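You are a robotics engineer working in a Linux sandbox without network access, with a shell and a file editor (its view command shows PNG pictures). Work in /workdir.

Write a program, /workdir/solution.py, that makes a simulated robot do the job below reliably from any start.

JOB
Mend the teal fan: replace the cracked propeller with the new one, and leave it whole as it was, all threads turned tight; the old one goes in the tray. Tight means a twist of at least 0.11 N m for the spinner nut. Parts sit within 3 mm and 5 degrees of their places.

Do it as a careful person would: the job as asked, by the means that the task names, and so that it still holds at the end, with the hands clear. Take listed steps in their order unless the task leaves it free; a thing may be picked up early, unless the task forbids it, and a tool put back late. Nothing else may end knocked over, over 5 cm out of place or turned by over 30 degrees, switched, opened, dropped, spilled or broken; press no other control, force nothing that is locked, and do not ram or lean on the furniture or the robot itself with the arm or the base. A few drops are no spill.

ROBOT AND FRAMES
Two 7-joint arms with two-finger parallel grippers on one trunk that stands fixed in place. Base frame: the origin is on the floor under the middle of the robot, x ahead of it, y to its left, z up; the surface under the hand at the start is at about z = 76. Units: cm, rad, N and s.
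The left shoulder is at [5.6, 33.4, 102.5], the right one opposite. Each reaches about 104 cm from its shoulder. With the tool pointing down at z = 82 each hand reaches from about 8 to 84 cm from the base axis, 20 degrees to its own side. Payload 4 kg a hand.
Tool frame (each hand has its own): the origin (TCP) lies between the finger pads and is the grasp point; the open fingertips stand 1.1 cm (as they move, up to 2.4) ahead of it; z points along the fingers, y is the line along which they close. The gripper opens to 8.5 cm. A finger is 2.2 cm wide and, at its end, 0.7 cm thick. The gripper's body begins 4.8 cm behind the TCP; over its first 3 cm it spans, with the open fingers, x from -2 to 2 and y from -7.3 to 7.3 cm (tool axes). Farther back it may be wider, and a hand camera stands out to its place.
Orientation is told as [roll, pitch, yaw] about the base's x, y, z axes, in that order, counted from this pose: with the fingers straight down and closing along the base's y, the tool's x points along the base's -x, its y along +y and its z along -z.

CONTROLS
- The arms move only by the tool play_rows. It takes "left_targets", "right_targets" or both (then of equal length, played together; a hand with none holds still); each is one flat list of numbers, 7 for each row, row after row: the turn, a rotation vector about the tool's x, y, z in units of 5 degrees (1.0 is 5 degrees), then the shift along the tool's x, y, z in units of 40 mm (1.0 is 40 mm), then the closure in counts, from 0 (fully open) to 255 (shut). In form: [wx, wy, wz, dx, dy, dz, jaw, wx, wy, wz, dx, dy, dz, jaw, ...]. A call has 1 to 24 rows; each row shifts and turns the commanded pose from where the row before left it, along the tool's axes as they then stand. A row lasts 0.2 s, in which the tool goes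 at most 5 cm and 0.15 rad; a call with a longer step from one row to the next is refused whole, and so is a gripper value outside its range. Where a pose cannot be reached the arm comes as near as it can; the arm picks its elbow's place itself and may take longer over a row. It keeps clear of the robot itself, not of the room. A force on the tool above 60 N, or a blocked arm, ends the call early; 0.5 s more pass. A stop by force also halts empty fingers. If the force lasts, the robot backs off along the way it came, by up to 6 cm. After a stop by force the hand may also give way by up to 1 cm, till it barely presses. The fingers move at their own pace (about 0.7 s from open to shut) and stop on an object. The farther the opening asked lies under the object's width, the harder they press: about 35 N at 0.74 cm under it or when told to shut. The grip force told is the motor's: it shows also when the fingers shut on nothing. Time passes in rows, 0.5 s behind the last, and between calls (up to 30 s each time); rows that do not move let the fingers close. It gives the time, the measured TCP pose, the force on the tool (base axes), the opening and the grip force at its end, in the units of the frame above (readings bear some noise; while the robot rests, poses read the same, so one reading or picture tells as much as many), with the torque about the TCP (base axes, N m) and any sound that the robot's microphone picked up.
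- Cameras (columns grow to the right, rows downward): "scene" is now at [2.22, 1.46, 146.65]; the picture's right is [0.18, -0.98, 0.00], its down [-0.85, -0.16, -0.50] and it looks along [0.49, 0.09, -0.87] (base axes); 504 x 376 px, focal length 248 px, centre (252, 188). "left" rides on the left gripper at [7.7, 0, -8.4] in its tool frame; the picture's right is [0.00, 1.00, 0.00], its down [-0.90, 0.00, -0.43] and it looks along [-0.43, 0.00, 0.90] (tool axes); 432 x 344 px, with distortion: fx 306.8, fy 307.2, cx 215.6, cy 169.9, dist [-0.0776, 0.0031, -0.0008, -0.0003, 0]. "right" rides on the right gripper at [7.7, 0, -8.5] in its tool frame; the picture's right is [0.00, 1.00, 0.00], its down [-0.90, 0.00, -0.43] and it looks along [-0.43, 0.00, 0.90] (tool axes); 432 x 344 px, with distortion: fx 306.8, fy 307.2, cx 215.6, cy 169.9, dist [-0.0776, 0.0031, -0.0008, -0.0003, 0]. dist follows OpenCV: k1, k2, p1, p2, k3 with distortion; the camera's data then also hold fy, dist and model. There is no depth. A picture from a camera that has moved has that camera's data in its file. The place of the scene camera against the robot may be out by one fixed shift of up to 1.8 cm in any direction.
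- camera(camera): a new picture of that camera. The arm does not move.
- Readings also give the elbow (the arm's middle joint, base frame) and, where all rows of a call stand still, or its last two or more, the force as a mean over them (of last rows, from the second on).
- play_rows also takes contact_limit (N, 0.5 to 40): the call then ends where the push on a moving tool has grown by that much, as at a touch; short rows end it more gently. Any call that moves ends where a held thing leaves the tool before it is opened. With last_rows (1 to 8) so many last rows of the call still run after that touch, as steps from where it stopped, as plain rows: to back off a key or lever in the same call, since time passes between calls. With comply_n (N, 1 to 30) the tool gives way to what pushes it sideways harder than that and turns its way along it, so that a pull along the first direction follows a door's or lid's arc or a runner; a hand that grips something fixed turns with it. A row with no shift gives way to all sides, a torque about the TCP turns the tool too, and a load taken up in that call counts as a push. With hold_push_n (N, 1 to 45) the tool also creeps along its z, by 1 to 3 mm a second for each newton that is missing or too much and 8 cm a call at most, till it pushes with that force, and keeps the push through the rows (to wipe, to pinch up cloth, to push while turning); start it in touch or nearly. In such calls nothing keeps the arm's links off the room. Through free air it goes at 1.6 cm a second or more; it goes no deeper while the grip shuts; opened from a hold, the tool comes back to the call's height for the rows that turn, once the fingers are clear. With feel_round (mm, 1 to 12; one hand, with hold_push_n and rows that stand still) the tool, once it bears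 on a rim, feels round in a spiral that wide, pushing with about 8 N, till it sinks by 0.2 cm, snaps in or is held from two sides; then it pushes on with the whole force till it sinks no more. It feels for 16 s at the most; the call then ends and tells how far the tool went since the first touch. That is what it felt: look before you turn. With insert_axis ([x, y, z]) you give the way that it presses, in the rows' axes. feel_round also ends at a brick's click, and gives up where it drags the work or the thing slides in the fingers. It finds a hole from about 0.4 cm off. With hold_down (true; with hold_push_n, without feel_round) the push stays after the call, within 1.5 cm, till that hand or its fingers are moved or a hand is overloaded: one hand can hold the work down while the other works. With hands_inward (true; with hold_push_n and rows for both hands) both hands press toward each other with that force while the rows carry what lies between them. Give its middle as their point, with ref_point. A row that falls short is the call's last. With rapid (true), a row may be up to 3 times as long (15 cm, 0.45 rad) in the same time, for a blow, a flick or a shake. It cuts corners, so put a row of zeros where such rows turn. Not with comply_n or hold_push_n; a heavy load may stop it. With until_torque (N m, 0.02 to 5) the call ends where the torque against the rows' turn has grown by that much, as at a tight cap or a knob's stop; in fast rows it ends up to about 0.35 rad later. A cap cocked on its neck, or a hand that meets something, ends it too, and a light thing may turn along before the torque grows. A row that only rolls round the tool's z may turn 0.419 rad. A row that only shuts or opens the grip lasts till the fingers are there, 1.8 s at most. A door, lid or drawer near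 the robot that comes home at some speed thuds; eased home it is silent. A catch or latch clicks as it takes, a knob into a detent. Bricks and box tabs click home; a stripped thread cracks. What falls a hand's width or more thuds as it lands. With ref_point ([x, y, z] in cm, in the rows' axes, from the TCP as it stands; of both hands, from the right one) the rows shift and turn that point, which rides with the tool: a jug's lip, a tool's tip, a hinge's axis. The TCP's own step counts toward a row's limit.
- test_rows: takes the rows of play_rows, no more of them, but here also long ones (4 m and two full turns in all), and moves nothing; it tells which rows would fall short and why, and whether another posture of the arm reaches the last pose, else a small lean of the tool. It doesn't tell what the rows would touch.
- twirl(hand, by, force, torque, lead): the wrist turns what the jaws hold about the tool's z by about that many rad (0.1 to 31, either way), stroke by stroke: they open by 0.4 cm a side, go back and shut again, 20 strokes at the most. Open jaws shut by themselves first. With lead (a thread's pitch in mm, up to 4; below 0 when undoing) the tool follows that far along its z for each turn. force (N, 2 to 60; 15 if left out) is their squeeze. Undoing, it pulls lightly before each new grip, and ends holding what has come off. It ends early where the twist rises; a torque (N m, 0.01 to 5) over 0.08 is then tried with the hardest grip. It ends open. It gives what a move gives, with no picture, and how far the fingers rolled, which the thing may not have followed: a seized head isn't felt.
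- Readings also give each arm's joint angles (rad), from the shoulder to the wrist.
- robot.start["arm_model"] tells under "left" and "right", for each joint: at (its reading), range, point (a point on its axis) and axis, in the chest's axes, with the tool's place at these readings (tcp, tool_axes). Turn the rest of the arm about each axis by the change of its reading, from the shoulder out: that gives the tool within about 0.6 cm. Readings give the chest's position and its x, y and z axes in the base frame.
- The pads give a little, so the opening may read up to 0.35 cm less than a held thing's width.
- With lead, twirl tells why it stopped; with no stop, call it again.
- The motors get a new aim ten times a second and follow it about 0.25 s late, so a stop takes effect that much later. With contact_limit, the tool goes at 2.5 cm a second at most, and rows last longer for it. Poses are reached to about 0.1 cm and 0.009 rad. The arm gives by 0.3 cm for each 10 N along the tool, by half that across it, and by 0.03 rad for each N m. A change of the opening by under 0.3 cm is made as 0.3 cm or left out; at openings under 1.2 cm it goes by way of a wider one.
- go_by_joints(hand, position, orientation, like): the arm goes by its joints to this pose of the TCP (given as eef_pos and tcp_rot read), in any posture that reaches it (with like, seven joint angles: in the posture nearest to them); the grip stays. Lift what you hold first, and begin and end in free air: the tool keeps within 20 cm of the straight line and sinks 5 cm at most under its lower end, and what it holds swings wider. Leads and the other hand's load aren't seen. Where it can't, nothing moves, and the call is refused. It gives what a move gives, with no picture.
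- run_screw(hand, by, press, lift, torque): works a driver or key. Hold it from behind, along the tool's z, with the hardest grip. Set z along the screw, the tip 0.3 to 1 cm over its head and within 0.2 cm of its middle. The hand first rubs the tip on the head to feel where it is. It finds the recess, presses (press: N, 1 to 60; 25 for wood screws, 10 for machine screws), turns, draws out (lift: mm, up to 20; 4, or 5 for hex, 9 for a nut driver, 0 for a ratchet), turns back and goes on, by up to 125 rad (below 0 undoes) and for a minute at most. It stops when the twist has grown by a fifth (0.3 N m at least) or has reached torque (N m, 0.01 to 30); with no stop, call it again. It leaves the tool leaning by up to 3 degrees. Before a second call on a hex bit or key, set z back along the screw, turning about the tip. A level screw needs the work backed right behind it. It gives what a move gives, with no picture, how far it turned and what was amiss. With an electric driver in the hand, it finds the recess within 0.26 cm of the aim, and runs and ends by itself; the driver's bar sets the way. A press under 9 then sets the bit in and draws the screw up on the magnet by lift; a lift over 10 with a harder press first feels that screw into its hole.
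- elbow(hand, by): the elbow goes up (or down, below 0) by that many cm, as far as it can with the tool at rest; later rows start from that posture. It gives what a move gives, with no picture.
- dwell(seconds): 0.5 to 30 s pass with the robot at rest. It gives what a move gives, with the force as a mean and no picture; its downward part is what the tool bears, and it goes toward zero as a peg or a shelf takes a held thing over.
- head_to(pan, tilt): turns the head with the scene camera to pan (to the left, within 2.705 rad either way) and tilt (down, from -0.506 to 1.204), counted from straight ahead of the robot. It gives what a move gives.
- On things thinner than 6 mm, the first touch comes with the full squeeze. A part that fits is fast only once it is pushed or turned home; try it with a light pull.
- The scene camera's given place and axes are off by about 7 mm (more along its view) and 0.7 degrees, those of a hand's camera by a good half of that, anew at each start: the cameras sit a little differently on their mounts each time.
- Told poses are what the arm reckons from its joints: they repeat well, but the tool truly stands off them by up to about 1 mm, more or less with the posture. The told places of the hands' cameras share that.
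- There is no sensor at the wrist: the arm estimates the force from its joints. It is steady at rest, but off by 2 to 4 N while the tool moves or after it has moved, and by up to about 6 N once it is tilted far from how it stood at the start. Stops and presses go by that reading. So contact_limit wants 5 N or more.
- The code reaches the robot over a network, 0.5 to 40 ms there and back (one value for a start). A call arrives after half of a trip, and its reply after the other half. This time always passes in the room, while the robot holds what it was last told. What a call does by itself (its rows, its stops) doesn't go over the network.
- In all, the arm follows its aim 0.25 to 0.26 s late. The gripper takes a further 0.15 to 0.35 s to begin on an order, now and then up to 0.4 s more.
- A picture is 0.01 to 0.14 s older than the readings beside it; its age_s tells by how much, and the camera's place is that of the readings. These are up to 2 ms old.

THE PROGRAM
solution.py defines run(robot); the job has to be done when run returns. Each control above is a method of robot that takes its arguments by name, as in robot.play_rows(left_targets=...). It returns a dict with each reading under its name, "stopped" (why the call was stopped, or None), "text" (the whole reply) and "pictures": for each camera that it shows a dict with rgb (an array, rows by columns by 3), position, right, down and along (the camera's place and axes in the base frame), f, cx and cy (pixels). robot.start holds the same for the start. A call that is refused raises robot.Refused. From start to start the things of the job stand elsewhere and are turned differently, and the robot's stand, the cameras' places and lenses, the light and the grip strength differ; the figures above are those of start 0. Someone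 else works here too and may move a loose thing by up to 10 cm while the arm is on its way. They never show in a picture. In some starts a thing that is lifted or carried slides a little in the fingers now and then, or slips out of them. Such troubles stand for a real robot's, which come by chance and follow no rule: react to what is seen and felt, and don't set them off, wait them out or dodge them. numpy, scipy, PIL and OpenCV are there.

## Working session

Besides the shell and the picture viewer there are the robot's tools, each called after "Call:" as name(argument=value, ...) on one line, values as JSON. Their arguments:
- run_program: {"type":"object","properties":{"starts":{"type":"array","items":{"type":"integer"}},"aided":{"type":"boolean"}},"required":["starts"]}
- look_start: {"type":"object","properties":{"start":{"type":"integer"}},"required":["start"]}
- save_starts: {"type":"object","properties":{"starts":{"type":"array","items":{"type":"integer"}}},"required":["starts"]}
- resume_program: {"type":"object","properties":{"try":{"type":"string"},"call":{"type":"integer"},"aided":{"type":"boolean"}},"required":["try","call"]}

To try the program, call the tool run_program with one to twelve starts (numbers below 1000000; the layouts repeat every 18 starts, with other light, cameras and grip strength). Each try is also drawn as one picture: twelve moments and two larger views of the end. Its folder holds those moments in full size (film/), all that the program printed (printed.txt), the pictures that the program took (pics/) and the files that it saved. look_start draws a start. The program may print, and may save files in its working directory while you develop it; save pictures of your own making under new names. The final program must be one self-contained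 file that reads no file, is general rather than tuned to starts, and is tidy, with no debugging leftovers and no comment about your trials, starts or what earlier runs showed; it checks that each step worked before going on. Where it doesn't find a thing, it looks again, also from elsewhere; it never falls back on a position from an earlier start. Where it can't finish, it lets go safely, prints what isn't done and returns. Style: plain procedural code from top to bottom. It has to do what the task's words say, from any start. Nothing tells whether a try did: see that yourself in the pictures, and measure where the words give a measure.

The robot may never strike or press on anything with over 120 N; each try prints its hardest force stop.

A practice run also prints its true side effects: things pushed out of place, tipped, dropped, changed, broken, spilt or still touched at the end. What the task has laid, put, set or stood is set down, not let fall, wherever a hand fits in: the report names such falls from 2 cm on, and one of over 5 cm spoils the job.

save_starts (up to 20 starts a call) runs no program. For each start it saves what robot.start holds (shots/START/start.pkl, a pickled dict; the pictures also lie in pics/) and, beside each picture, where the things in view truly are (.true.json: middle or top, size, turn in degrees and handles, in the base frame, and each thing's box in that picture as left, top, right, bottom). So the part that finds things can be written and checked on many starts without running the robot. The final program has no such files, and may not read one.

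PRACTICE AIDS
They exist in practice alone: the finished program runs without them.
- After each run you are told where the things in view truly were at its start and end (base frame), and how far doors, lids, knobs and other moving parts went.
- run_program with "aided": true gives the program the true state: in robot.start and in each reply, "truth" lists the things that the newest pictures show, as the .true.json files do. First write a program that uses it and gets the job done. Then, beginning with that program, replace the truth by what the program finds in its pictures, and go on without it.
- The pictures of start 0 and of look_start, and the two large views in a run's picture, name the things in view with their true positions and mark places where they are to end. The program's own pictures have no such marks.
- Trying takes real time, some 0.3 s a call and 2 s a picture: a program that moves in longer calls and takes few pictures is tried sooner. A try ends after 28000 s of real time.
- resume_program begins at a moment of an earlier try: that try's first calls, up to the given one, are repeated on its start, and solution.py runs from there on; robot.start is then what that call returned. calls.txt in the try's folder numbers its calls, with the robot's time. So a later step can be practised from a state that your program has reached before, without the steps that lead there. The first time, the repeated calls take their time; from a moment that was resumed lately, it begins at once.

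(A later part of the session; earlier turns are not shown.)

Call:
run_program(starts=[7,11,38,17,33,12,41,42,43,44,45,46], aided=true)

```text
start 7: the program ran to its end; ended at 1203 s after 404 calls; force stops 0; side effects: none; picture: runs/024_start7/film.png
truly, at the start (base frame, cm): teal fan middle [34.6, -21.4, 84.8], turned -96.0 degrees; new propeller middle [40.6, -51.3, 77.5], turned 1.0 degrees; wire dome middle [34.6, -21.4, 94.5], turned -96.0 degrees; push-on clip middle [46.3, -22.6, 93.3], turned -96.0 degrees; push-on clip middle [28.4, -9.7, 93.3], turned -96.0 degrees; push-on clip middle [26.2, -31.6, 93.3], turned -96.0 degrees; cracked propeller middle [33.5, -22.3, 90.7], turned -96.0 degrees; tray top [32.5, 9.3, 76.4], turned -90.0 degrees; teal fan leaflet middle [71.3, -8.5, 89.3], turned -92.0 degrees; tray middle [32.5, 9.3, 77.7], turned -90.0 degrees; test block lid middle [52.2, 20.0, 79.0], turned to -0.0 degrees (shut 0.0, open 100.0); quick-connect test block middle [53.0, 20.0, 78.1], turned -90.0 degrees
truly, at the end (base frame, cm): teal fan middle [34.5, -21.4, 84.8], turned -96.0 degrees; new propeller middle [34.4, -20.9, 90.7], turned 24.0 degrees; wire dome middle [34.5, -21.4, 94.5], turned -96.0 degrees; push-on clip middle [46.2, -22.6, 93.3], turned -96.0 degrees; push-on clip middle [28.4, -9.7, 93.3], turned -96.0 degrees; push-on clip middle [26.1, -31.6, 93.3], turned -95.0 degrees; cracked propeller middle [32.6, 8.3, 77.9], turned -96.0 degrees; tray top [32.5, 9.3, 76.4], turned -90.0 degrees; meter test key middle [50.8, 55.0, 79.8], slid to -0.0 (shut 0.0, open 0.2); new white capacitor middle [48.1, 43.7, 76.9], turned -70.0 degrees; new black capacitor middle [55.3, 46.9, 76.9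], turned -20.0 degrees; capacitor meter middle [58.0, 55.0, 78.3], turned -90.0 degrees; red motor lead middle [70.5, -54.7, 83.2]; taped splice middle [66.4, -65.7, 76.5], turned -90.0 degrees; test block lid middle [52.2, 20.0, 79.0], turned to -0.0 degrees (shut 0.0, open 100.0); fan head middle [76.9, -55.4, 86.1], turned to 0.1 degrees (shut 0.0, open 35.0)
truly, parts that move: test block lid turns from 0 (shut) to 100 (open) degrees: -0 at the start, -0 to -0 on the way, -0 at the end; fan head turns from 0 (shut) to 35 (open) degrees: 0.1 at the start, 0.1 to 0.1 on the way, 0.1 at the end; meter test key slides from 0 (shut) to 2 (open) mm: -0 at the start, -0 to -0 on the way, -0 at the end; fan rotor turns from 0 (shut) to 360 (open) degrees: -0 at the start, -0 to -0 on the way, -0 at the end
[1204s #402] The fan is mended.

start 11: the program ran to its end; ended at 1222 s after 430 calls; force stops 0; side effects: none; picture: runs/024_start11/film.png
truly, at the start (base frame, cm): teal fan middle [39.1, -7.2, 84.8], turned -93.0 degrees; new propeller middle [37.7, -43.1, 77.5], turned 40.0 degrees; wire dome middle [39.1, -7.2, 94.5], turned -93.0 degrees; spinner nut middle [38.2, -7.1, 93.4], turned -93.0 degrees; push-on clip middle [50.9, -7.8, 93.3], turned -93.0 degrees; push-on clip middle [32.4, 4.2, 93.3], turned -93.0 degrees; push-on clip middle [31.3, -17.8, 93.3], turned -93.0 degrees; cracked propeller middle [38.1, -8.1, 90.7], turned -93.0 degrees; tray top [32.4, 19.5, 76.4], turned -92.0 degrees; tray middle [32.4, 19.5, 77.7], turned -92.0 degrees; test block lid middle [52.2, 30.0, 79.0], turned to -0.0 degrees (shut 0.0, open 100.0); teal fan leaflet middle [71.8, 0.2, 89.3], turned -90.0 degrees; quick-connect test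 block middle [53.0, 30.0, 78.1], turned -90.0 degrees
truly, at the end (base frame, cm): teal fan middle [38.9, -7.3, 84.8], turned -94.0 degrees; new propeller middle [38.8, -6.9, 90.7], turned 25.0 degrees; wire dome middle [39.0, -7.3, 94.5], turned -94.0 degrees; push-on clip middle [50.6, -8.3, 93.3], turned -107.0 degrees; push-on clip middle [32.5, 4.2, 93.3], turned -97.0 degrees; push-on clip middle [30.8, -17.7, 93.3], turned -91.0 degrees; cracked propeller middle [32.4, 18.6, 77.9], turned -93.0 degrees; tray top [32.4, 19.5, 76.4], turned -92.0 degrees; new white capacitor middle [48.1, 53.7, 76.9], turned -70.0 degrees; test block lid middle [52.2, 30.0, 79.0], turned to -0.0 degrees (shut 0.0, open 100.0); new black capacitor middle [55.3, 56.9, 76.9], turned -20.0 degrees; quick-connect test block middle [53.0, 30.0, 78.1], turned -90.0 degrees; red motor lead middle [70.5, -44.7, 83.2]; capacitor meter middle [58.0, 65.0, 78.3], turned -90.0 degrees; fan head middle [77.0, -45.4, 86.1], turned to 0.1 degrees (shut 0.0, open 35.0); taped splice middle [66.4, -55.7, 76.5], turned -90.0 degrees
truly, parts that move: test block lid turns from 0 (shut) to 100 (open) degrees: -0 at the start, -0 to -0 on the way, -0 at the end; fan head turns from 0 (shut) to 35 (open) degrees: 0.1 at the start, 0.1 to 0.1 on the way, 0.1 at the end; fan rotor turns from 0 (shut) to 360 (open) degrees: -0 at the start, -0 to -0 on the way, -0 at the end
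[1222s #429] The fan is mended.

start 38: the program ran to its end; ended at 1172 s after 410 calls; force stops 0; side effects: none; picture: runs/024_start38/film.png
truly, at the start (base frame, cm): teal fan middle [40.5, -9.3, 84.8], turned -88.0 degrees; new propeller middle [36.7, -44.3, 77.5], turned 19.0 degrees; wire dome middle [40.5, -9.3, 94.5], turned -88.0 degrees; spinner nut middle [39.5, -9.3, 93.4], turned -88.0 degrees; push-on clip middle [52.2, -8.9, 93.3], turned -88.0 degrees; push-on clip middle [32.9, 1.5, 93.3], turned -88.0 degrees; push-on clip middle [33.5, -20.5, 93.3], turned -88.0 degrees; cracked propeller middle [39.6, -10.2, 90.7], turned -88.0 degrees; tray top [32.2, 20.5, 76.4], turned -85.0 degrees; tray middle [32.2, 20.5, 77.7], turned -85.0 degrees; teal fan leaflet middle [71.2, -0.1, 89.3], turned -88.0 degrees; test block lid middle [52.3, 30.0, 79.0], turned to -0.0 degrees (shut 0.0, open 100.0); quick-connect test block middle [53.0, 30.0, 78.1], turned -90.0 degrees
truly, at the end (base frame, cm): teal fan middle [40.4, -9.3, 84.8], turned -88.0 degrees; new propeller middle [40.3, -8.8, 90.7], turned 35.0 degrees; wire dome middle [40.5, -9.3, 94.5], turned -88.0 degrees; push-on clip middle [52.2, -9.0, 93.3], turned -10.0 degrees; push-on clip middle [32.8, 1.5, 93.3], turned -91.0 degrees; push-on clip middle [33.5, -20.5, 93.3], turned -88.0 degrees; cracked propeller middle [32.2, 19.7, 77.9], turned -88.0 degrees; tray top [32.2, 20.5, 76.4], turned -85.0 degrees; new white capacitor middle [48.1, 53.7, 76.9], turned -70.0 degrees; test block lid middle [52.3, 30.0, 79.0], turned to -0.0 degrees (shut 0.0, open 100.0); new black capacitor middle [55.3, 56.9, 76.9], turned -20.0 degrees; quick-connect test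 block middle [53.0, 30.0, 78.1], turned -90.0 degrees; red motor lead middle [70.5, -44.7, 83.2]; capacitor meter middle [58.0, 65.0, 78.3], turned -90.0 degrees; taped splice middle [66.4, -55.7, 76.5], turned -90.0 degrees; fan head middle [76.9, -45.4, 86.1], turned to 0.1 degrees (shut 0.0, open 35.0)
truly, parts that move: test block lid turns from 0 (shut) to 100 (open) degrees: -0 at the start, -0 to -0 on the way, -0 at the end; fan head turns from 0 (shut) to 35 (open) degrees: 0.1 at the start, 0.1 to 0.1 on the way, 0.1 at the end; fan rotor turns from 0 (shut) to 360 (open) degrees: -0 at the start, -0 to -0 on the way, -0 at the end
[1172s #410] The fan is mended.

start 17: the program ran to its end; ended at 414 s after 255 calls; force stops 0; side effects: none; picture: runs/024_start17/film.png
truly, at the start (base frame, cm): teal fan middle [47.3, 0.5, 84.8], turned -102.0 degrees; new propeller middle [45.4, -33.5, 77.5], turned -42.0 degrees; wire dome middle [47.3, 0.5, 94.5], turned -102.0 degrees; spinner nut middle [46.4, 0.7, 93.4], turned -102.0 degrees; push-on clip middle [58.8, -1.8, 93.3], turned -102.0 degrees; push-on clip middle [42.4, 12.8, 93.3], turned -102.0 degrees; push-on clip middle [38.0, -8.8, 93.3], turned -102.0 degrees; cracked propeller middle [46.2, -0.2, 90.7], turned -102.0 degrees; tray top [37.5, 30.9, 76.4], turned -91.0 degrees
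truly, at the end (base frame, cm): teal fan middle [47.3, 0.5, 84.8], turned -102.0 degrees; new propeller middle [45.3, -37.1, 77.5], turned -45.0 degrees; wire dome middle [39.8, -31.1, 79.2], turned 95.0 degrees; spinner nut middle [46.4, 0.7, 93.4], turned -102.0 degrees; push-on clip middle [51.3, -35.2, 76.9], turned 81.0 degrees; push-on clip middle [34.0, -45.2, 76.9], turned -102.0 degrees; cracked propeller middle [46.2, -0.3, 90.7], turned -102.0 degrees; tray top [37.5, 30.9, 76.4], turned -91.0 degrees; test block lid middle [57.3, 40.0, 79.0], turned to -0.0 degrees (shut 0.0, open 100.0); quick-connect test block middle [58.0, 40.0, 78.1], turned -90.0 degrees; tray middle [37.5, 30.9, 77.7], turned -91.0 degrees; new white capacitor middle [53.1, 63.7, 76.9], turned -70.0 degrees; red motor lead middle [75.5, -34.7, 83.2]; new black capacitor middle [60.3, 66.9, 76.9], turned -20.0 degrees; taped splice middle [71.4, -45.7, 76.5], turned -90.0 degrees
truly, parts that move: test block lid turns from 0 (shut) to 100 (open) degrees: -0 at the start, -0 to -0 on the way, -0 at the end; fan head turns from 0 (shut) to 35 (open) degrees: 0.1 at the start, 0.1 to 0.1 on the way, 0.1 at the end; fan rotor turns from 0 (shut) to 360 (open) degrees: -0 at the start, -0 to -0 on the way, -0 at the end
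[204s #107] Setback: the left clip has slipped out of the fingers
[227s #120] Setback: the dome has slipped out of the fingers
[247s #134] Setback: the dome isn't where it was
[268s #149] Setback: the dome isn't where it was
[288s #164] Setback: the dome isn't where it was
[307s #178] Setback: the dome isn't where it was
[327s #193] Setback: the dome isn't where it was
[347s #208] Setback: the dome isn't where it was
[366s #222] Setback: the dome isn't where it was
[385s #236] Setback: the dome isn't where it was
[405s #251] Setback: the dome isn't where it was
[414s #255] Not done: lift off the dome; unscrew the spinner nut; lay the cracked propeller in the tray; fit the new propeller; tighten the spinner nut; put the dome back; click on the far clip; click on the right clip; click on the left clip; check the closed fan

start 33: the program ran to its end; ended at 1176 s after 404 calls; force stops 0; side effects: none; picture: runs/024_start33/film.png
truly, at the start (base frame, cm): teal fan middle [51.6, -3.6, 84.8], turned -88.0 degrees; new propeller middle [46.7, -33.1, 77.5], turned -136.0 degrees; wire dome middle [51.6, -3.6, 94.5], turned -88.0 degrees; spinner nut middle [50.6, -3.7, 93.4], turned -88.0 degrees; push-on clip middle [63.3, -3.2, 93.3], turned -88.0 degrees; push-on clip middle [43.9, 7.1, 93.3], turned -88.0 degrees; push-on clip middle [44.7, -14.9, 93.3], turned -88.0 degrees; cracked propeller middle [50.7, -4.6, 90.7], turned -88.0 degrees; tray top [36.9, 26.6, 76.4], turned -87.0 degrees; tray middle [36.9, 26.6, 77.7], turned -87.0 degrees; test block lid middle [57.3, 35.0, 79.0], turned to -0.0 degrees (shut 0.0, open 100.0); quick-connect test block middle [58.0, 35.0, 78.1], turned -90.0 degrees
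truly, at the end (base frame, cm): teal fan middle [51.6, -3.7, 84.8], turned -88.0 degrees; new propeller middle [50.7, -4.7, 90.7], turned -87.0 degrees; wire dome middle [51.6, -3.7, 94.5], turned -88.0 degrees; push-on clip middle [63.4, -3.2, 93.3], turned -68.0 degrees; push-on clip middle [43.9, 7.0, 93.3], turned -88.0 degrees; push-on clip middle [44.8, -15.0, 93.3], turned -88.0 degrees; cracked propeller middle [37.2, 25.5, 77.9], turned -88.0 degrees; tray top [36.9, 26.6, 76.4], turned -87.0 degrees; test block lid middle [57.3, 35.0, 79.0], turned to -0.0 degrees (shut 0.0, open 100.0); new white capacitor middle [53.1, 58.7, 76.9], turned -70.0 degrees; quick-connect test block middle [58.0, 35.0, 78.1], turned -90.0 degrees; tray middle [36.9, 26.6, 77.7], turned -87.0 degrees; new black capacitor middle [60.3, 61.9, 76.9], turned -20.0 degrees; red motor lead middle [75.5, -39.7, 83.2]; taped splice middle [71.4, -50.7, 76.5], turned -90.0 degrees
truly, parts that move: test block lid turns from 0 (shut) to 100 (open) degrees: -0 at the start, -0 to -0 on the way, -0 at the end; fan head turns from 0 (shut) to 35 (open) degrees: 0.1 at the start, 0.1 to 0.1 on the way, 0.1 at the end; fan rotor turns from 0 (shut) to 360 (open) degrees: -0 at the start, -0 to -0 on the way, -0 at the end
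[1176s #404] The fan is mended.

start 12: the program ran to its end; ended at 1192 s after 417 calls; force stops 0; side effects: none; picture: runs/024_start12/film.png
truly, at the start (base frame, cm): teal fan middle [43.4, -18.4, 84.8], turned -80.0 degrees; new propeller middle [45.5, -48.7, 77.5], turned 44.0 degrees; wire dome middle [43.4, -18.4, 94.5], turned -80.0 degrees; spinner nut middle [42.5, -18.5, 93.4], turned -80.0 degrees; push-on clip middle [55.0, -16.3, 93.3], turned -80.0 degrees; push-on clip middle [34.3, -8.9, 93.3], turned -80.0 degrees; push-on clip middle [38.2, -30.5, 93.3], turned -80.0 degrees; cracked propeller middle [42.7, -19.5, 90.7], turned -80.0 degrees; tray top [37.4, 9.8, 76.4], turned -94.0 degrees; tray middle [37.4, 9.8, 77.7], turned -94.0 degrees; test block lid middle [57.2, 20.0, 79.0], turned to -0.0 degrees (shut 0.0, open 100.0)
truly, at the end (base frame, cm): teal fan middle [43.4, -18.5, 84.8], turned -85.0 degrees; new propeller middle [43.3, -18.1, 90.7], turned 34.0 degrees; wire dome middle [43.5, -18.5, 94.5], turned -85.0 degrees; push-on clip middle [55.2, -17.4, 93.3], turned -66.0 degrees; push-on clip middle [35.2, -8.2, 93.3], turned -81.0 degrees; push-on clip middle [37.2, -30.1, 93.3], turned -75.0 degrees; cracked propeller middle [37.6, 8.8, 77.9], turned -81.0 degrees; tray top [37.4, 9.8, 76.4], turned -94.0 degrees; new white capacitor middle [53.1, 43.7, 76.9], turned -70.0 degrees; new black capacitor middle [60.3, 46.9, 76.9], turned -20.0 degrees; capacitor meter middle [63.0, 55.0, 78.3], turned -90.0 degrees; insulating tape middle [52.0, 65.0, 76.9], turned -90.0 degrees; red motor lead middle [75.5, -54.7, 83.2]; test block lid middle [57.2, 20.0, 79.0], turned to -0.0 degrees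 (shut 0.0, open 100.0); quick-connect test block middle [58.0, 20.0, 78.1], turned -90.0 degrees; taped splice middle [71.4, -65.7, 76.5], turned -90.0 degrees
truly, parts that move: test block lid turns from 0 (shut) to 100 (open) degrees: -0 at the start, -0 to -0 on the way, -0 at the end; fan head turns from 0 (shut) to 35 (open) degrees: 0.1 at the start, 0.1 to 0.1 on the way, 0.1 at the end; fan rotor turns from 0 (shut) to 360 (open) degrees: -0 at the start, -0 to -0 on the way, -0 at the end
[1192s #417] The fan is mended.

start 41: the program ran to its end; ended at 1175 s after 400 calls; force stops 0; side effects: none; picture: runs/024_start41/film.png
truly, at the start (base frame, cm): teal fan middle [47.7, -7.7, 84.8], turned -74.0 degrees; new propeller middle [47.5, -39.1, 77.5], turned 40.0 degrees; wire dome middle [47.8, -7.7, 94.5], turned -74.0 degrees; spinner nut middle [46.8, -8.0, 93.4], turned -74.0 degrees; push-on clip middle [59.1, -4.5, 93.3], turned -74.0 degrees; push-on clip middle [37.7, 0.9, 93.3], turned -74.0 degrees; push-on clip middle [43.7, -20.3, 93.3], turned -74.0 degrees; cracked propeller middle [47.1, -8.9, 90.7], turned -74.0 degrees; tray top [41.1, 22.2, 76.4], turned -91.0 degrees; tray middle [41.1, 22.2, 77.7], turned -91.0 degrees
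truly, at the end (base frame, cm): teal fan middle [47.7, -7.7, 84.8], turned -74.0 degrees; new propeller middle [47.5, -7.4, 90.7], turned 44.0 degrees; wire dome middle [47.7, -7.7, 94.5], turned -74.0 degrees; push-on clip middle [37.7, 0.8, 93.3], turned -78.0 degrees; push-on clip middle [43.7, -20.3, 93.3], turned -97.0 degrees; cracked propeller middle [41.5, 21.1, 77.9], turned -75.0 degrees; tray top [41.1, 22.2, 76.4], turned -91.0 degrees; new white capacitor middle [58.1, 53.7, 76.9], turned -70.0 degrees; test block lid middle [62.2, 30.0, 79.0], turned to -0.0 degrees (shut 0.0, open 100.0); tray middle [41.1, 22.2, 77.7], turned -91.0 degrees; quick-connect test block middle [63.0, 30.0, 78.1], turned -90.0 degrees; new black capacitor middle [65.3, 56.9, 76.9], turned -20.0 degrees
truly, parts that move: test block lid turns from 0 (shut) to 100 (open) degrees: -0 at the start, -0 to -0 on the way, -0 at the end; fan head turns from 0 (shut) to 35 (open) degrees: 0.1 at the start, 0.1 to 0.1 on the way, 0.1 at the end; fan rotor turns from 0 (shut) to 360 (open) degrees: -0 at the start, -0 to -0 on the way, -0 at the end
[1175s #400] The fan is mended.

start 42: the program ran to its end; ended at 1213 s after 410 calls; force stops 0; side effects: none; picture: runs/024_start42/film.png
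truly, at the start (base frame, cm): teal fan middle [37.1, -16.5, 84.8], turned -83.0 degrees; new propeller middle [40.0, -47.3, 77.5], turned 139.0 degrees; wire dome middle [37.1, -16.5, 94.5], turned -83.0 degrees; push-on clip middle [48.8, -15.1, 93.3], turned -83.0 degrees; push-on clip middle [28.6, -6.5, 93.3], turned -83.0 degrees; push-on clip middle [31.2, -28.3, 93.3], turned -83.0 degrees; cracked propeller middle [36.3, -17.6, 90.7], turned -83.0 degrees; tray top [32.3, 11.0, 76.4], turned -84.0 degrees; teal fan leaflet middle [70.9, -11.0, 89.3], turned -93.0 degrees; test block lid middle [52.2, 20.0, 79.0], turned to -0.0 degrees (shut 0.0, open 100.0); quick-connect test block middle [53.0, 20.0, 78.1], turned -90.0 degrees; tray middle [32.3, 11.0, 77.7], turned -84.0 degrees
truly, at the end (base frame, cm): teal fan middle [37.0, -16.7, 84.8], turned -92.0 degrees; new propeller middle [35.3, -16.2, 90.7], turned 147.0 degrees; wire dome middle [37.2, -16.7, 94.5], turned -92.0 degrees; push-on clip middle [48.8, -17.2, 93.3], turned -83.0 degrees; push-on clip middle [30.2, -5.4, 93.3], turned -84.0 degrees; push-on clip middle [29.3, -27.4, 93.3], turned -83.0 degrees; cracked propeller middle [32.4, 10.2, 77.9], turned -84.0 degrees; tray top [32.3, 11.0, 76.4], turned -84.0 degrees; new white capacitor middle [48.1, 43.7, 76.9], turned -70.0 degrees; new black capacitor middle [55.3, 46.9, 76.9], turned -20.0 degrees; capacitor meter middle [58.0, 55.0, 78.3], turned -90.0 degrees; red motor lead middle [70.5, -54.7, 83.2]; insulating tape middle [47.0, 65.0, 76.9], turned -90.0 degrees; test block lid middle [52.2, 20.0, 79.0], turned to -0.0 degrees (shut 0.0, open 100.0); fan head middle [76.9, -55.4, 86.1], turned to 0.1 degrees (shut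 0.0, open 35.0); taped splice middle [66.4, -65.7, 76.5], turned -90.0 degrees
truly, parts that move: test block lid turns from 0 (shut) to 100 (open) degrees: -0 at the start, -0 to -0 on the way, -0 at the end; fan head turns from 0 (shut) to 35 (open) degrees: 0.1 at the start, 0.1 to 0.1 on the way, 0.1 at the end; meter test key slides from 0 (shut) to 2 (open) mm: -0 at the start, -0 to -0 on the way, -0 at the end; fan rotor turns from 0 (shut) to 360 (open) degrees: -0 at the start, -0 to -0 on the way, -0 at the end
[1213s #409] The fan is mended.

start 43: the program ran to its end; ended at 919 s after 360 calls; force stops 9, the hardest at 79 N; side effects: sf spinner is still touched; picture: runs/024_start43/film.png
truly, at the start (base frame, cm): teal fan middle [34.6, -21.4, 84.8], turned -96.0 degrees; new propeller middle [40.6, -51.3, 77.5], turned 1.0 degrees; wire dome middle [34.6, -21.4, 94.5], turned -96.0 degrees; push-on clip middle [46.3, -22.6, 93.3], turned -96.0 degrees; push-on clip middle [28.4, -9.7, 93.3], turned -96.0 degrees; push-on clip middle [26.2, -31.6, 93.3], turned -96.0 degrees; cracked propeller middle [33.5, -22.3, 90.7], turned -96.0 degrees; tray top [32.5, 9.3, 76.4], turned -90.0 degrees; teal fan leaflet middle [71.3, -8.5, 89.3], turned -92.0 degrees
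truly, at the end (base frame, cm): teal fan middle [34.6, -21.5, 84.8], turned -96.0 degrees; new propeller middle [33.4, -20.5, 90.7], turned 105.0 degrees; wire dome middle [34.0, -84.4, 78.7], turned -95.0 degrees; spinner nut middle [11.7, -29.8, 75.6], turned 169.0 degrees; push-on clip middle [47.5, -65.9, 76.9], turned -95.0 degrees; push-on clip middle [24.7, -58.2, 76.9], turned -95.0 degrees; cracked propeller middle [32.7, 8.1, 77.9], turned -95.0 degrees; tray top [32.5, 9.3, 76.4], turned -90.0 degrees; new white capacitor middle [48.1, 43.7, 76.9], turned -70.0 degrees; new black capacitor middle [55.3, 46.9, 76.9], turned -20.0 degrees; capacitor meter middle [58.0, 55.0, 78.3], turned -90.0 degrees; red motor lead middle [70.5, -54.7, 83.2]; taped splice middle [66.4, -65.7, 76.5], turned -90.0 degrees; test block lid middle [52.2, 20.0, 79.0], turned to -0.0 degrees (shut 0.0, open 100.0); fan head middle [76.9, -55.4, 86.1], turned to 0.1 degrees (shut 0.0, open 35.0); quick-connect test block middle [53.0, 20.0, 78.1], turned -90.0 degrees
truly, parts that move: fan head turns from 0 (shut) to 35 (open) degrees: 0.1 at the start, 0.1 to 0.1 on the way, 0.1 at the end; test block lid turns from 0 (shut) to 100 (open) degrees: -0 at the start, -0 to -0 on the way, -0 at the end; fan rotor turns from 0 (shut) to 360 (open) degrees: -0 at the start, -0 to -0 on the way, -0 at the end
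[725s #259] Setback: the spinner nut has slipped out of the fingers
[749s #271] Setback: the right hand was stopped: stopped in row 9 (right hand): the force on the tool passed its limit at 64 N (the readings are from after the stop); the commanded pose is now the measured one
[768s #281] Setback: the right hand was stopped: stopped in row 9 (right hand): the force on the tool passed its limit at 60 N (the readings are from after the stop); the commanded pose is now the measured one
[787s #291] Setback: the right hand was stopped: stopped in row 9 (right hand): the force on the tool passed its limit at 67 N (the readings are from after the stop); the commanded pose is now the measured one
[807s #301] Setback: the right hand was stopped: stopped in row 9 (right hand): the force on the tool passed its limit at 71 N (the readings are from after the stop); the commanded pose is now the measured one
[826s #311] Setback: the right hand was stopped: stopped in row 9 (right hand): the force on the tool passed its limit at 79 N (the readings are from after the stop); the commanded pose is now the measured one
[845s #321] Setback: the right hand was stopped: stopped in row 8 (right hand): the force on the tool passed its limit at 68 N (the readings are from after the stop); the commanded pose is now the measured one
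[864s #331] Setback: the right hand was stopped: stopped in row 9 (right hand): the force on the tool passed its limit at 60 N (the readings are from after the stop); the commanded pose is now the measured one
[884s #341] Setback: the right hand was stopped: stopped in row 9 (right hand): the force on the tool passed its limit at 60 N (the readings are from after the stop); the commanded pose is now the measured one
[904s #351] Setback: the right hand was stopped: stopped in row 9 (right hand): the force on the tool passed its limit at 65 N (the readings are from after the stop); the commanded pose is now the measured one
[906s #353] Setback: the right hand was stopped: stopped in row 3 (right hand): the held thing left the tool; the commanded pose is now the measured one
[919s #359] Not done: tighten the spinner nut; put the dome back; click on the far clip; click on the right clip; click on the left clip; check the closed fan

start 44: the program ran to its end; ended at 1173 s after 401 calls; force stops 0; side effects: none; picture: runs/024_start44/film.png
truly, at the start (base frame, cm): teal fan middle [40.6, -0.7, 84.8], turned -98.0 degrees; new propeller middle [40.5, -31.7, 77.5], turned -122.0 degrees; wire dome middle [40.6, -0.7, 94.5], turned -98.0 degrees; push-on clip middle [52.3, -2.2, 93.3], turned -98.0 degrees; push-on clip middle [34.8, 11.2, 93.3], turned -98.0 degrees; push-on clip middle [31.9, -10.6, 93.3], turned -98.0 degrees; cracked propeller middle [39.6, -1.5, 90.7], turned -98.0 degrees; tray top [37.0, 31.4, 76.4], turned -84.0 degrees
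truly, at the end (base frame, cm): teal fan middle [40.5, -0.8, 84.8], turned -99.0 degrees; new propeller middle [39.5, -1.6, 90.7], turned -99.0 degrees; wire dome middle [40.6, -0.7, 94.5], turned -99.0 degrees; push-on clip middle [52.2, -2.6, 93.3], turned -98.0 degrees; push-on clip middle [35.0, 11.2, 93.3], turned -100.0 degrees; push-on clip middle [31.7, -10.5, 93.3], turned -98.0 degrees; cracked propeller middle [36.9, 30.6, 77.9], turned -98.0 degrees; tray top [37.0, 31.4, 76.4], turned -84.0 degrees; test block lid middle [57.3, 40.0, 79.0], turned to -0.0 degrees (shut 0.0, open 100.0); quick-connect test block middle [58.0, 40.0, 78.1], turned -90.0 degrees; tray middle [37.0, 31.4, 77.7], turned -84.0 degrees; new white capacitor middle [53.1, 63.7, 76.9], turned -70.0 degrees; red motor lead middle [75.5, -34.7, 83.2]; new black capacitor middle [60.3, 66.9, 76.9], turned -20.0 degrees; taped splice middle [71.4, -45.7, 76.5], turned -90.0 degrees
truly, parts that move: test block lid turns from 0 (shut) to 100 (open) degrees: -0 at the start, -0 to -0 on the way, -0 at the end; fan head turns from 0 (shut) to 35 (open) degrees: 0.1 at the start, 0.1 to 0.1 on the way, 0.1 at the end; fan rotor turns from 0 (shut) to 360 (open) degrees: -0 at the start, -0 to -0 on the way, -0 at the end
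[1173s #401] The fan is mended.

start 45: the program ran to its end; ended at 1173 s after 390 calls; force stops 0; side effects: none; picture: runs/024_start45/film.png
truly, at the start (base frame, cm): teal fan middle [47.7, -13.6, 84.8], turned -74.0 degrees; new propeller middle [46.6, -42.8, 77.5], turned -177.0 degrees; wire dome middle [47.7, -13.6, 94.5], turned -74.0 degrees; spinner nut middle [46.8, -13.8, 93.4], turned -74.0 degrees; push-on clip middle [59.0, -10.4, 93.3], turned -74.0 degrees; push-on clip middle [37.7, -5.0, 93.3], turned -74.0 degrees; push-on clip middle [43.7, -26.2, 93.3], turned -74.0 degrees; cracked propeller middle [47.1, -14.8, 90.7], turned -74.0 degrees; tray top [42.1, 17.1, 76.4], turned -93.0 degrees; tray middle [42.1, 17.1, 77.7], turned -93.0 degrees
truly, at the end (base frame, cm): teal fan middle [47.6, -13.6, 84.8], turned -73.0 degrees; new propeller middle [45.9, -13.6, 90.7], turned 160.0 degrees; wire dome middle [47.7, -13.6, 94.5], turned -73.0 degrees; push-on clip middle [58.9, -10.3, 93.3], turned -66.0 degrees; push-on clip middle [37.5, -5.2, 93.3], turned -75.0 degrees; push-on clip middle [43.8, -26.2, 93.3], turned -74.0 degrees; cracked propeller middle [42.5, 16.0, 77.9], turned -74.0 degrees; tray top [42.1, 17.1, 76.4], turned -93.0 degrees; new white capacitor middle [58.1, 48.7, 76.9], turned -70.0 degrees; new black capacitor middle [65.3, 51.9, 76.9], turned -20.0 degrees; test block lid middle [62.2, 25.0, 79.0], turned to -0.0 degrees (shut 0.0, open 100.0); capacitor meter middle [68.0, 60.0, 78.3], turned -90.0 degrees; quick-connect test block middle [63.0, 25.0, 78.1], turned -90.0 degrees; tray middle [42.1, 17.1, 77.7], turned -93.0 degrees
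truly, parts that move: test block lid turns from 0 (shut) to 100 (open) degrees: -0 at the start, -0 to -0 on the way, -0 at the end; fan head turns from 0 (shut) to 35 (open) degrees: 0.1 at the start, 0.1 to 0.1 on the way, 0.1 at the end; fan rotor turns from 0 (shut) to 360 (open) degrees: -0 at the start, -0 to -0 on the way, -0 at the end
[121s #62] Setback: the far clip has slipped out of the fingers
[1173s #390] The fan is mended.

start 46: the program ran to its end; ended at 1186 s after 407 calls; force stops 0; side effects: none; picture: runs/024_start46/film.png
truly, at the start (base frame, cm): teal fan middle [35.8, -13.1, 84.8], turned -111.0 degrees; new propeller middle [39.7, -49.9, 77.5], turned 28.0 degrees; wire dome middle [35.8, -13.2, 94.5], turned -111.0 degrees; spinner nut middle [35.0, -12.8, 93.4], turned -111.0 degrees; push-on clip middle [46.8, -17.3, 93.3], turned -111.0 degrees; push-on clip middle [32.9, -0.3, 93.3], turned -111.0 degrees; push-on clip middle [25.1, -20.8, 93.3], turned -111.0 degrees; cracked propeller middle [34.6, -13.7, 90.7], turned -111.0 degrees; tray top [32.8, 17.8, 76.4], turned -93.0 degrees; teal fan leaflet middle [72.0, -1.2, 89.3], turned -90.0 degrees; red motor lead middle [70.5, -49.7, 83.2]; test block lid middle [52.2, 25.0, 79.0], turned to -0.0 degrees (shut 0.0, open 100.0)
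truly, at the end (base frame, cm): teal fan middle [35.8, -13.2, 84.8], turned -111.0 degrees; new propeller middle [35.9, -12.7, 90.7], turned 11.0 degrees; wire dome middle [35.8, -13.3, 94.5], turned -111.0 degrees; push-on clip middle [46.8, -17.4, 93.3], turned -110.0 degrees; push-on clip middle [32.9, -0.3, 93.3], turned -114.0 degrees; push-on clip middle [25.1, -20.9, 93.3], turned -108.0 degrees; cracked propeller middle [32.3, 16.8, 77.9], turned -111.0 degrees; tray top [32.8, 17.8, 76.4], turned -93.0 degrees; new white capacitor middle [48.1, 48.7, 76.9], turned -70.0 degrees; meter test key middle [50.8, 60.0, 79.8], slid to -0.0 (shut 0.0, open 0.2); new black capacitor middle [55.3, 51.9, 76.9], turned -20.0 degrees; test block lid middle [52.2, 25.0, 79.0], turned to -0.0 degrees (shut 0.0, open 100.0); red motor lead middle [70.5, -49.7, 83.2]; capacitor meter middle [58.0, 60.0, 78.3], turned -90.0 degrees; quick-connect test block middle [53.0, 25.0, 78.1], turned -90.0 degrees; fan head middle [76.9, -50.4, 86.1], turned to 0.1 degrees (shut 0.0, open 35.0)
truly, parts that move: test block lid turns from 0 (shut) to 100 (open) degrees: -0 at the start, -0 to -0 on the way, -0 at the end; fan head turns from 0 (shut) to 35 (open) degrees: 0.1 at the start, 0.1 to 0.1 on the way, 0.1 at the end; meter test key slides from 0 (shut) to 2 (open) mm: -0 at the start, -0 to -0 on the way, -0 at the end; fan rotor turns from 0 (shut) to 360 (open) degrees: -0 at the start, -0 to -0 on the way, -0 at the end
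[1186s #407] The fan is mended.
```

```bash
cd /workdir/runs; grep -n -B6 -A14 "slipped out" 024_start43/log.txt | cut -c1-250 | head -40; echo; grep -B4 -A6 "slipped out" 024_start17/log.txt | cut -c1-220; echo; grep -B4 -A8 "slipped out" 024_start45/log.txt | cut -c1-220; for s in 42 12; do grep "measure_fan\|STEP\|twirl" 024_start$s/log.txt | cut -c1-150 | sed -n '12,40p'; done
```

```text
62-    [693s #241] sits_right True new propeller score 0.75 off [ 0.02  0.03 -0.05] pose [ 33.57 -21.36  89.17] err [-0.06 -0.02 -0.03] yawerr 1.1 tilt 0
63-[693s #241] STEP screw_on ['spinner nut']
64-    [700s #245] measure_fan right 055_right_measure_fan score 0.58 fan [ 33.53 -21.38] -5.24 err [-0.   -0.06] -0.2 tilt 0
65-    [711s #251] pin_down spinner nut 056_right_reach_for score 0.82 pose [ 29.56 -64.18  76.  ] err [-0.04  0.02  0.  ] yawerr 0.0 tilt 0
66-    [717s #255] look_in_hand 057_right_look_in_hand score 0.74 good True in hand [ 0.07 -0.02  3.04] pose [ 29.57 -64.15  76.  ] err [-0.03  0.05  0.  ] yawerr 0.0 tilt 0
67-    [723s #258] go_by_joints right [31.53, -42.78, 102.51] [0.0, -0.002, -2.4] w 0.0 F [-0.9, 0.6, -0.5] heard: thud | stopped (right hand): the held thing left the tool; the commanded pose is now the measured one 
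68:[725s #259] Setback: the spinner nut has slipped out of the fingers
69-    [726s #261] pin_down spinner nut 058_right_find score 0.52 pose [ 29.09 -27.81  76.  ] err [17.39  2.09  2.5 ] yawerr 0.0 tilt 90
70-    [739s #267] measure_fan right 060_right_measure_fan score 0.56 fan [ 33.52 -21.38] -5.26 err [-0.01 -0.07] -0.3 tilt 0
71-    [747s #270] play_rows right [29.23, -27.3, 90.29] [0.005, 0.001, -2.796] w 6.47 F [1.7, 1.5, 1.9] stopped in row 9 (right hand): the force on the tool passed its limit at 64 N (the readings are from after the stop); the commanded pose is now t
72-[749s #271] Setback: the right hand was stopped: stopped in row 9 (right hand): the force on the tool passed its limit at 64 N (the readings are from after the stop); the commanded pose is now the measured one
73-    [759s #277] measure_fan right 062_right_measure_fan score 0.58 fan [ 33.52 -21.39] -5.24 err [-0.01 -0.08] -0.2 tilt 0
74-    [766s #280] play_rows right [29.6, -28.01, 90.68] [0.03, 0.008, -2.801] w 6.03 F [-0.8, -0.3, 3.7] stopped in row 9 (right hand): the force on the tool passed its limit at 60 N (the readings are from after the stop); the commanded pose is now 
75-[768s #281] Setback: the right hand was stopped: stopped in row 9 (right hand): the force on the tool passed its limit at 60 N (the readings are from after the stop); the commanded pose is now the measured one
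76-    [778s #287] measure_fan right 064_right_measure_fan score 0.57 fan [ 33.54 -21.39] -5.26 err [ 0.01 -0.07] -0.3 tilt 0
77-    [786s #290] play_rows right [29.52, -27.6, 90.33] [0.019, 0.003, -2.8] w 6.03 F [-0.1, 0.2, 4.9] stopped in row 9 (right hand): the force on the tool passed its limit at 67 N (the readings are from after the stop); the commanded pose is now th
78-[787s #291] Setback: the right hand was stopped: stopped in row 9 (right hand): the force on the tool passed its limit at 67 N (the readings are from after the stop); the commanded pose is now the measured one
79-    [798s #297] measure_fan right 066_right_measure_fan score 0.57 fan [ 33.54 -21.39] -5.24 err [ 0.   -0.07] -0.2 tilt 0
80-    [805s #300] play_rows right [29.71, -27.86, 90.39] [0.05, 0.002, -2.796] w 6.03 F [3.0, -0.6, 3.1] stopped in row 9 (right hand): the force on the tool passed its limit at 71 N (the readings are from after the stop); the commanded pose is now 
81-[807s #301] Setback: the right hand was stopped: stopped in row 9 (right hand): the force on the tool passed its limit at 71 N (the readings are from after the stop); the commanded pose is now the measured one
82-    [817s #307] measure_fan right 068_right_measure_fan score 0.57 fan [ 33.52 -21.4 ] -5.28 err [-0.01 -0.08] -0.3 tilt 0

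    [195s #103] look_in_hand 028_right_look_in_hand score 0.67 good True in hand [0.   0.01 2.74] pose [42.49 12.72 92.3 ] err [ 0.09 -0.08 -0.  ] yawerr 0.0 tilt 0
    [199s #104] play_rows right [42.46, 12.69, 97.3] [0.003, 0.0, -1.25] w 1.84 F [1.3, 1.0, -1.9] heard: pop 
    [199s #104] free_place left clip [ 53.   -47.34]
    [202s #106] go_by_joints right [48.09, -1.15, 102.8] [-0.002, 0.011, -1.262] w 0.0 F [4.6, -2.3, 0.9] stopped (right hand): the held thing left the tool; the commanded pose is now the measured one 
[204s #107] Setback: the left clip has slipped out of the fingers
    [206s #109] pin_down left clip 029_right_find score 0.43 NONE pose [54.95  4.38 76.  ] err [  6.65  -1.82 -19.3 ] yawerr 0.0 tilt 176
    [206s #109] pin_down left clip 029_right_find score 0.58 pose [43.27 17.58 76.  ] err [ -5.03  11.38 -19.3 ] yawerr 0.0 tilt 176
[206s #109] STEP take_off ['dome']
    [211s #112] pin_down dome 030_right_reach_for score 0.67 pose [46.38  0.65 91.78] err [ 0.02 -0.05  0.08] yawerr 0.1 tilt 0
    [217s #116] look_in_hand 031_right_look_in_hand score 0.59 good True in hand [0.15 0.06 6.28] pose [46.42  0.71 91.83] err [ 0.07 -0.09  0.13] yawerr 0.1 tilt 0
    [222s #117] free_place dome [ 38.5  -80.84]
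    [225s #119] go_by_joints right [47.54, -9.6, 102.01] [-0.002, 0.008, 2.917] w 2.28 F [1.7, -1.4, -0.6] heard: thud | stopped (right hand): the held thing left the tool; the commanded pose is now the measured one 
[227s #120] Setback: the dome has slipped out of the fingers
    [229s #122] pin_down dome 032_right_find score 0.08 NONE pose [50.12 -3.56 76.  ] err [ 9.35 27.46  1.8 ] yawerr 43.1 tilt 173
    [238s #128] pin_down dome 034_right_find score 0.23 NONE pose [ 39.92 -30.66  76.  ] err [-0.85  0.36  1.8 ] yawerr 43.1 tilt 173
    [242s #131] pin_down dome 035_right_find score 0.08 NONE pose [51.22 -3.56 76.  ] err [10.45 27.46  1.8 ] yawerr 43.1 tilt 173
    [242s #131] pin_down dome 035_right_find score 0.07 NONE pose [53.32  3.04 76.  ] err [12.55 34.06  1.8 ] yawerr 43.1 tilt 173
[247s #134] Setback: the dome isn't where it was
    [250s #137] pin_down dome 037_right_find score 0.08 NONE pose [50.12 -3.56 76.  ] err [ 9.35 27.46  1.8 ] yawerr 43.1 tilt 173

    [107s #58] look_in_hand 020_right_look_in_hand score 0.63 good False in hand [ 0.23 -0.02  2.75] pose [ 59.2  -10.22  92.3 ] err [ 0.2   0.08 -0.  ] yawerr 0.0 tilt 0
    [112s #59] play_rows right [58.97, -10.32, 97.25] [0.002, 0.005, -2.866] w 1.88 F [-1.3, -1.1, 1.6] heard: pop 
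    [112s #59] free_place far clip [ 63.   -36.85]
    [120s #61] go_by_joints right [63.06, -35.19, 102.47] [-0.002, 0.0, -1.025] w 0.0 F [-1.0, -1.4, -0.2] heard: thud | stopped (right hand): the held thing left the tool; the commanded pose is now the measured one 
[121s #62] Setback: the far clip has slipped out of the fingers
    [124s #64] pin_down far clip 021_right_find score 0.68 pose [ 63.13 -35.04  76.  ] err [0.03 0.06 0.  ] yawerr 0.0 tilt 0
[124s #64] STEP take_off ['right clip']
    [131s #69] pin_down right clip 022_right_reach_for score 0.76 pose [ 43.72 -26.18  92.3 ] err [-0.08  0.02 -0.  ] yawerr 0.0 tilt 0
    [136s #73] look_in_hand 023_right_look_in_hand score 0.6 good True in hand [-0.01 -0.06  2.83] pose [ 43.71 -26.13  92.3 ] err [-0.09  0.07 -0.  ] yawerr 0.0 tilt 0
    [140s #74] play_rows right [43.71, -26.19, 97.3] [0.0, -0.002, -1.815] w 1.84 F [-1.9, -0.9, -1.2] heard: pop 
    [140s #74] free_place right clip [ 34.5  -53.35]
    [155s #82] play_rows right [34.64, -53.34, 78.79] [0.0, -0.001, -1.824] w 1.84 F [1.2, -0.4, -1.1] stopped in row 13 (right hand): touch 
    [158s #85] pin_down right clip 025_right_set_down score 0.72 pose [ 34.61 -53.41  76.  ] err [-0.09 -0.01  0.  ] yawerr 0.0 tilt 0
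    [524s #166] twirl right [36.24, -16.61, 95.92] [-0.009, -0.001, 0.03] w 4.88 F [-0.6, 1.4, 0.0] fingers rolled: -7.4 | strokes: 4 STOP=None
    [547s #168] twirl right [36.25, -16.7, 96.54] [0.005, 0.002, 1.429] w 3.27 F [-0.2, 1.0, -0.5] fingers rolled: -4.538 | strokes: 2 | stopped: it h
[572s #179] STEP scrap ['cracked propeller']
    [595s #191] measure_fan left 042_left_measure_fan score 0.58 fan [ 36.23 -16.57] 6.38 err [0.09 0.03] 0.4 tilt 0
[643s #215] STEP put_on ['new propeller']
    [653s #221] measure_fan right 048_right_measure_fan score 0.74 fan [ 36.21 -16.64] 6.25 err [ 0.07 -0.03] 0.3 tilt 0
    [701s #247] measure_fan right 053_right_measure_fan score 0.59 fan [ 36.22 -16.65] 6.26 err [ 0.09 -0.05] 0.3 tilt 0
[701s #247] STEP screw_on ['spinner nut']
    [708s #251] measure_fan right 055_right_measure_fan score 0.59 fan [ 36.22 -16.64] 6.27 err [ 0.09 -0.04] 0.3 tilt 0
    [775s #269] twirl right [36.14, -16.61, 95.84] [-0.009, -0.012, 2.759] w 5.05 F [-0.5, 0.1, -1.3] fingers rolled: 7.4 | strokes: 4 STOP=None
    [811s #271] twirl right [36.19, -16.67, 95.64] [-0.002, 0.005, 1.639] w 5.0 F [-0.2, 1.4, -0.2] fingers rolled: 7.4 | strokes: 4 STOP=None
    [857s #273] twirl right [36.17, -16.66, 95.56] [-0.01, -0.01, -2.612] w 4.88 F [-0.4, 2.0, 0.9] fingers rolled: 7.4 | strokes: 4 STOP=None
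    [893s #275] twirl right [36.18, -16.63, 95.4] [0.003, -0.008, 2.548] w 4.88 F [-0.1, 1.5, -0.8] fingers rolled: 7.4 | strokes: 4 STOP=None
    [929s #277] twirl right [36.2, -16.62, 95.27] [0.005, -0.005, 1.433] w 4.88 F [-0.7, 0.9, -0.4] fingers rolled: 7.4 | strokes: 4 STOP=None
    [955s #279] twirl right [36.17, -16.63, 95.16] [0.005, 0.0, -2.623] w 4.92 F [0.4, 0.9, 0.4] fingers rolled: 0.75 | strokes: 3 | stopped: the twis
    [968s #281] twirl right [36.21, -16.57, 95.17] [0.002, 0.002, -2.693] w 4.92 F [0.6, 1.4, 0.1] fingers rolled: 0.035 | strokes: 2 | stopped: the t
    [978s #287] measure_fan right 060_right_measure_fan score 0.57 fan [ 36.14 -16.6 ] -2.58 err [0.01 0.05] 0.4 tilt 0
[978s #287] STEP put_on ['dome']
    [985s #291] measure_fan right 062_right_measure_fan score 0.57 fan [ 36.16 -16.62] -2.59 err [0.03 0.03] 0.4 tilt 0
    [1039s #318] measure_fan right 067_right_measure_fan score 0.75 fan [ 36.25 -16.58] -2.55 err [0.11 0.07] 0.4 tilt 0
[1039s #318] STEP click_on ['far clip']
    [1046s #322] measure_fan right 069_right_measure_fan score 0.75 fan [ 36.23 -16.57] -2.55 err [0.1  0.08] 0.5 tilt 0
[1089s #344] STEP click_on ['right clip']
    [1099s #350] measure_fan right 074_right_measure_fan score 0.72 fan [ 36.25 -16.6 ] -2.27 err [0.12 0.07] -0.3 tilt 0
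[1135s #371] STEP click_on ['left clip']
    [1146s #377] measure_fan right 079_right_measure_fan score 0.73 fan [ 36.26 -16.64] -2.28 err [0.13 0.03] -0.3 tilt 0
[1191s #399] STEP inspect []
    [1200s #405] measure_fan right 084_right_measure_fan score 0.73 fan [ 36.21 -16.62] -2.45 err [0.18 0.04] -0.5 tilt 0
[1200s #405] STEP withdraw []
    [507s #160] twirl right [42.53, -18.5, 96.0] [-0.003, -0.005, 0.042] w 5.07 F [0.5, -0.7, -0.1] fingers rolled: -7.4 | strokes: 4 STOP=None
    [529s #162] twirl right [42.55, -18.53, 96.58] [0.0, 0.002, 1.087] w 3.39 F [0.5, 0.2, -0.1] fingers rolled: -4.189 | strokes: 2 | stopped: it has
[553s #174] STEP scrap ['cracked propeller']
    [573s #185] measure_fan left 042_left_measure_fan score 0.57 fan [ 42.57 -18.57] 10.28 err [ 0.12 -0.  ] 0.3 tilt 0
[621s #209] STEP put_on ['new propeller']
    [630s #215] measure_fan right 048_right_measure_fan score 0.76 fan [ 42.47 -18.54] 10.37 err [0.02 0.03] 0.4 tilt 0
    [677s #241] measure_fan right 053_right_measure_fan score 0.6 fan [ 42.47 -18.55] 10.44 err [0.02 0.02] 0.4 tilt 0
[677s #241] STEP screw_on ['spinner nut']
    [684s #245] measure_fan right 055_right_measure_fan score 0.59 fan [ 42.47 -18.56] 10.44 err [0.02 0.01] 0.4 tilt 0
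    [753s #265] twirl right [42.5, -18.54, 95.8] [-0.002, -0.01, 2.77] w 4.87 F [0.9, -1.1, 1.5] fingers rolled: 7.4 | strokes: 4 STOP=None
    [790s #267] twirl right [42.53, -18.56, 95.66] [0.009, -0.002, 1.648] w 4.87 F [-0.9, 0.1, 1.5] fingers rolled: 7.4 | strokes: 4 STOP=None
    [835s #269] twirl right [42.53, -18.51, 95.64] [0.014, -0.005, -2.6] w 4.87 F [2.0, -0.1, 1.4] fingers rolled: 7.4 | strokes: 4 STOP=None
    [873s #271] twirl right [42.5, -18.56, 95.37] [0.0, 0.012, 2.561] w 4.87 F [1.3, -0.3, 1.5] fingers rolled: 7.4 | strokes: 4 STOP=None
    [910s #273] twirl right [42.48, -18.53, 95.27] [-0.003, -0.007, 1.443] w 4.87 F [0.1, -0.7, 0.4] fingers rolled: 7.4 | strokes: 4 STOP=None
    [926s #275] twirl right [42.47, -18.49, 95.21] [0.002, -0.007, 1.768] w 4.93 F [1.0, -0.4, 1.6] fingers rolled: 0.541 | strokes: 2 | stopped: the 
    [939s #277] twirl right [42.47, -18.58, 95.21] [0.007, 0.005, 1.648] w 4.93 F [1.3, -0.6, 0.6] fingers rolled: 0.035 | strokes: 2 | stopped: the t
    [949s #283] measure_fan right 060_right_measure_fan score 0.58 fan [ 42.43 -18.57] 4.97 err [-0.01  0.02] -0.0 tilt 0
[949s #283] STEP put_on ['dome']
    [956s #287] measure_fan right 062_right_measure_fan score 0.58 fan [ 42.43 -18.57] 4.95 err [0.   0.02] -0.0 tilt 0
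    [1006s #312] measure_fan right 067_right_measure_fan score 0.75 fan [ 42.46 -18.55] 4.68 err [0.03 0.03] -0.3 tilt 0
[1006s #312] STEP click_on ['far clip']
    [1013s #316] measure_fan right 069_right_measure_fan score 0.75 fan [ 42.47 -18.54] 4.68 err [0.03 0.05] -0.3 tilt 0
[1076s #353] STEP click_on ['right clip']
    [1086s #359] measure_fan right 077_right_measure_fan score 0.7 fan [ 42.52 -18.64] 5.33 err [ 0.09 -0.06] 0.3 tilt 0
[1120s #380] STEP click_on ['left clip']
    [1129s #386] measure_fan right 082_right_measure_fan score 0.71 fan [ 42.53 -18.64] 5.34 err [ 0.1  -0.06] 0.3 tilt 0
[1170s #407] STEP inspect []
    [1179s #413] measure_fan right 087_right_measure_fan score 0.71 fan [ 42.53 -18.65] 5.32 err [ 0.1  -0.07] 0.3 tilt 0
[1179s #413] STEP withdraw []
```

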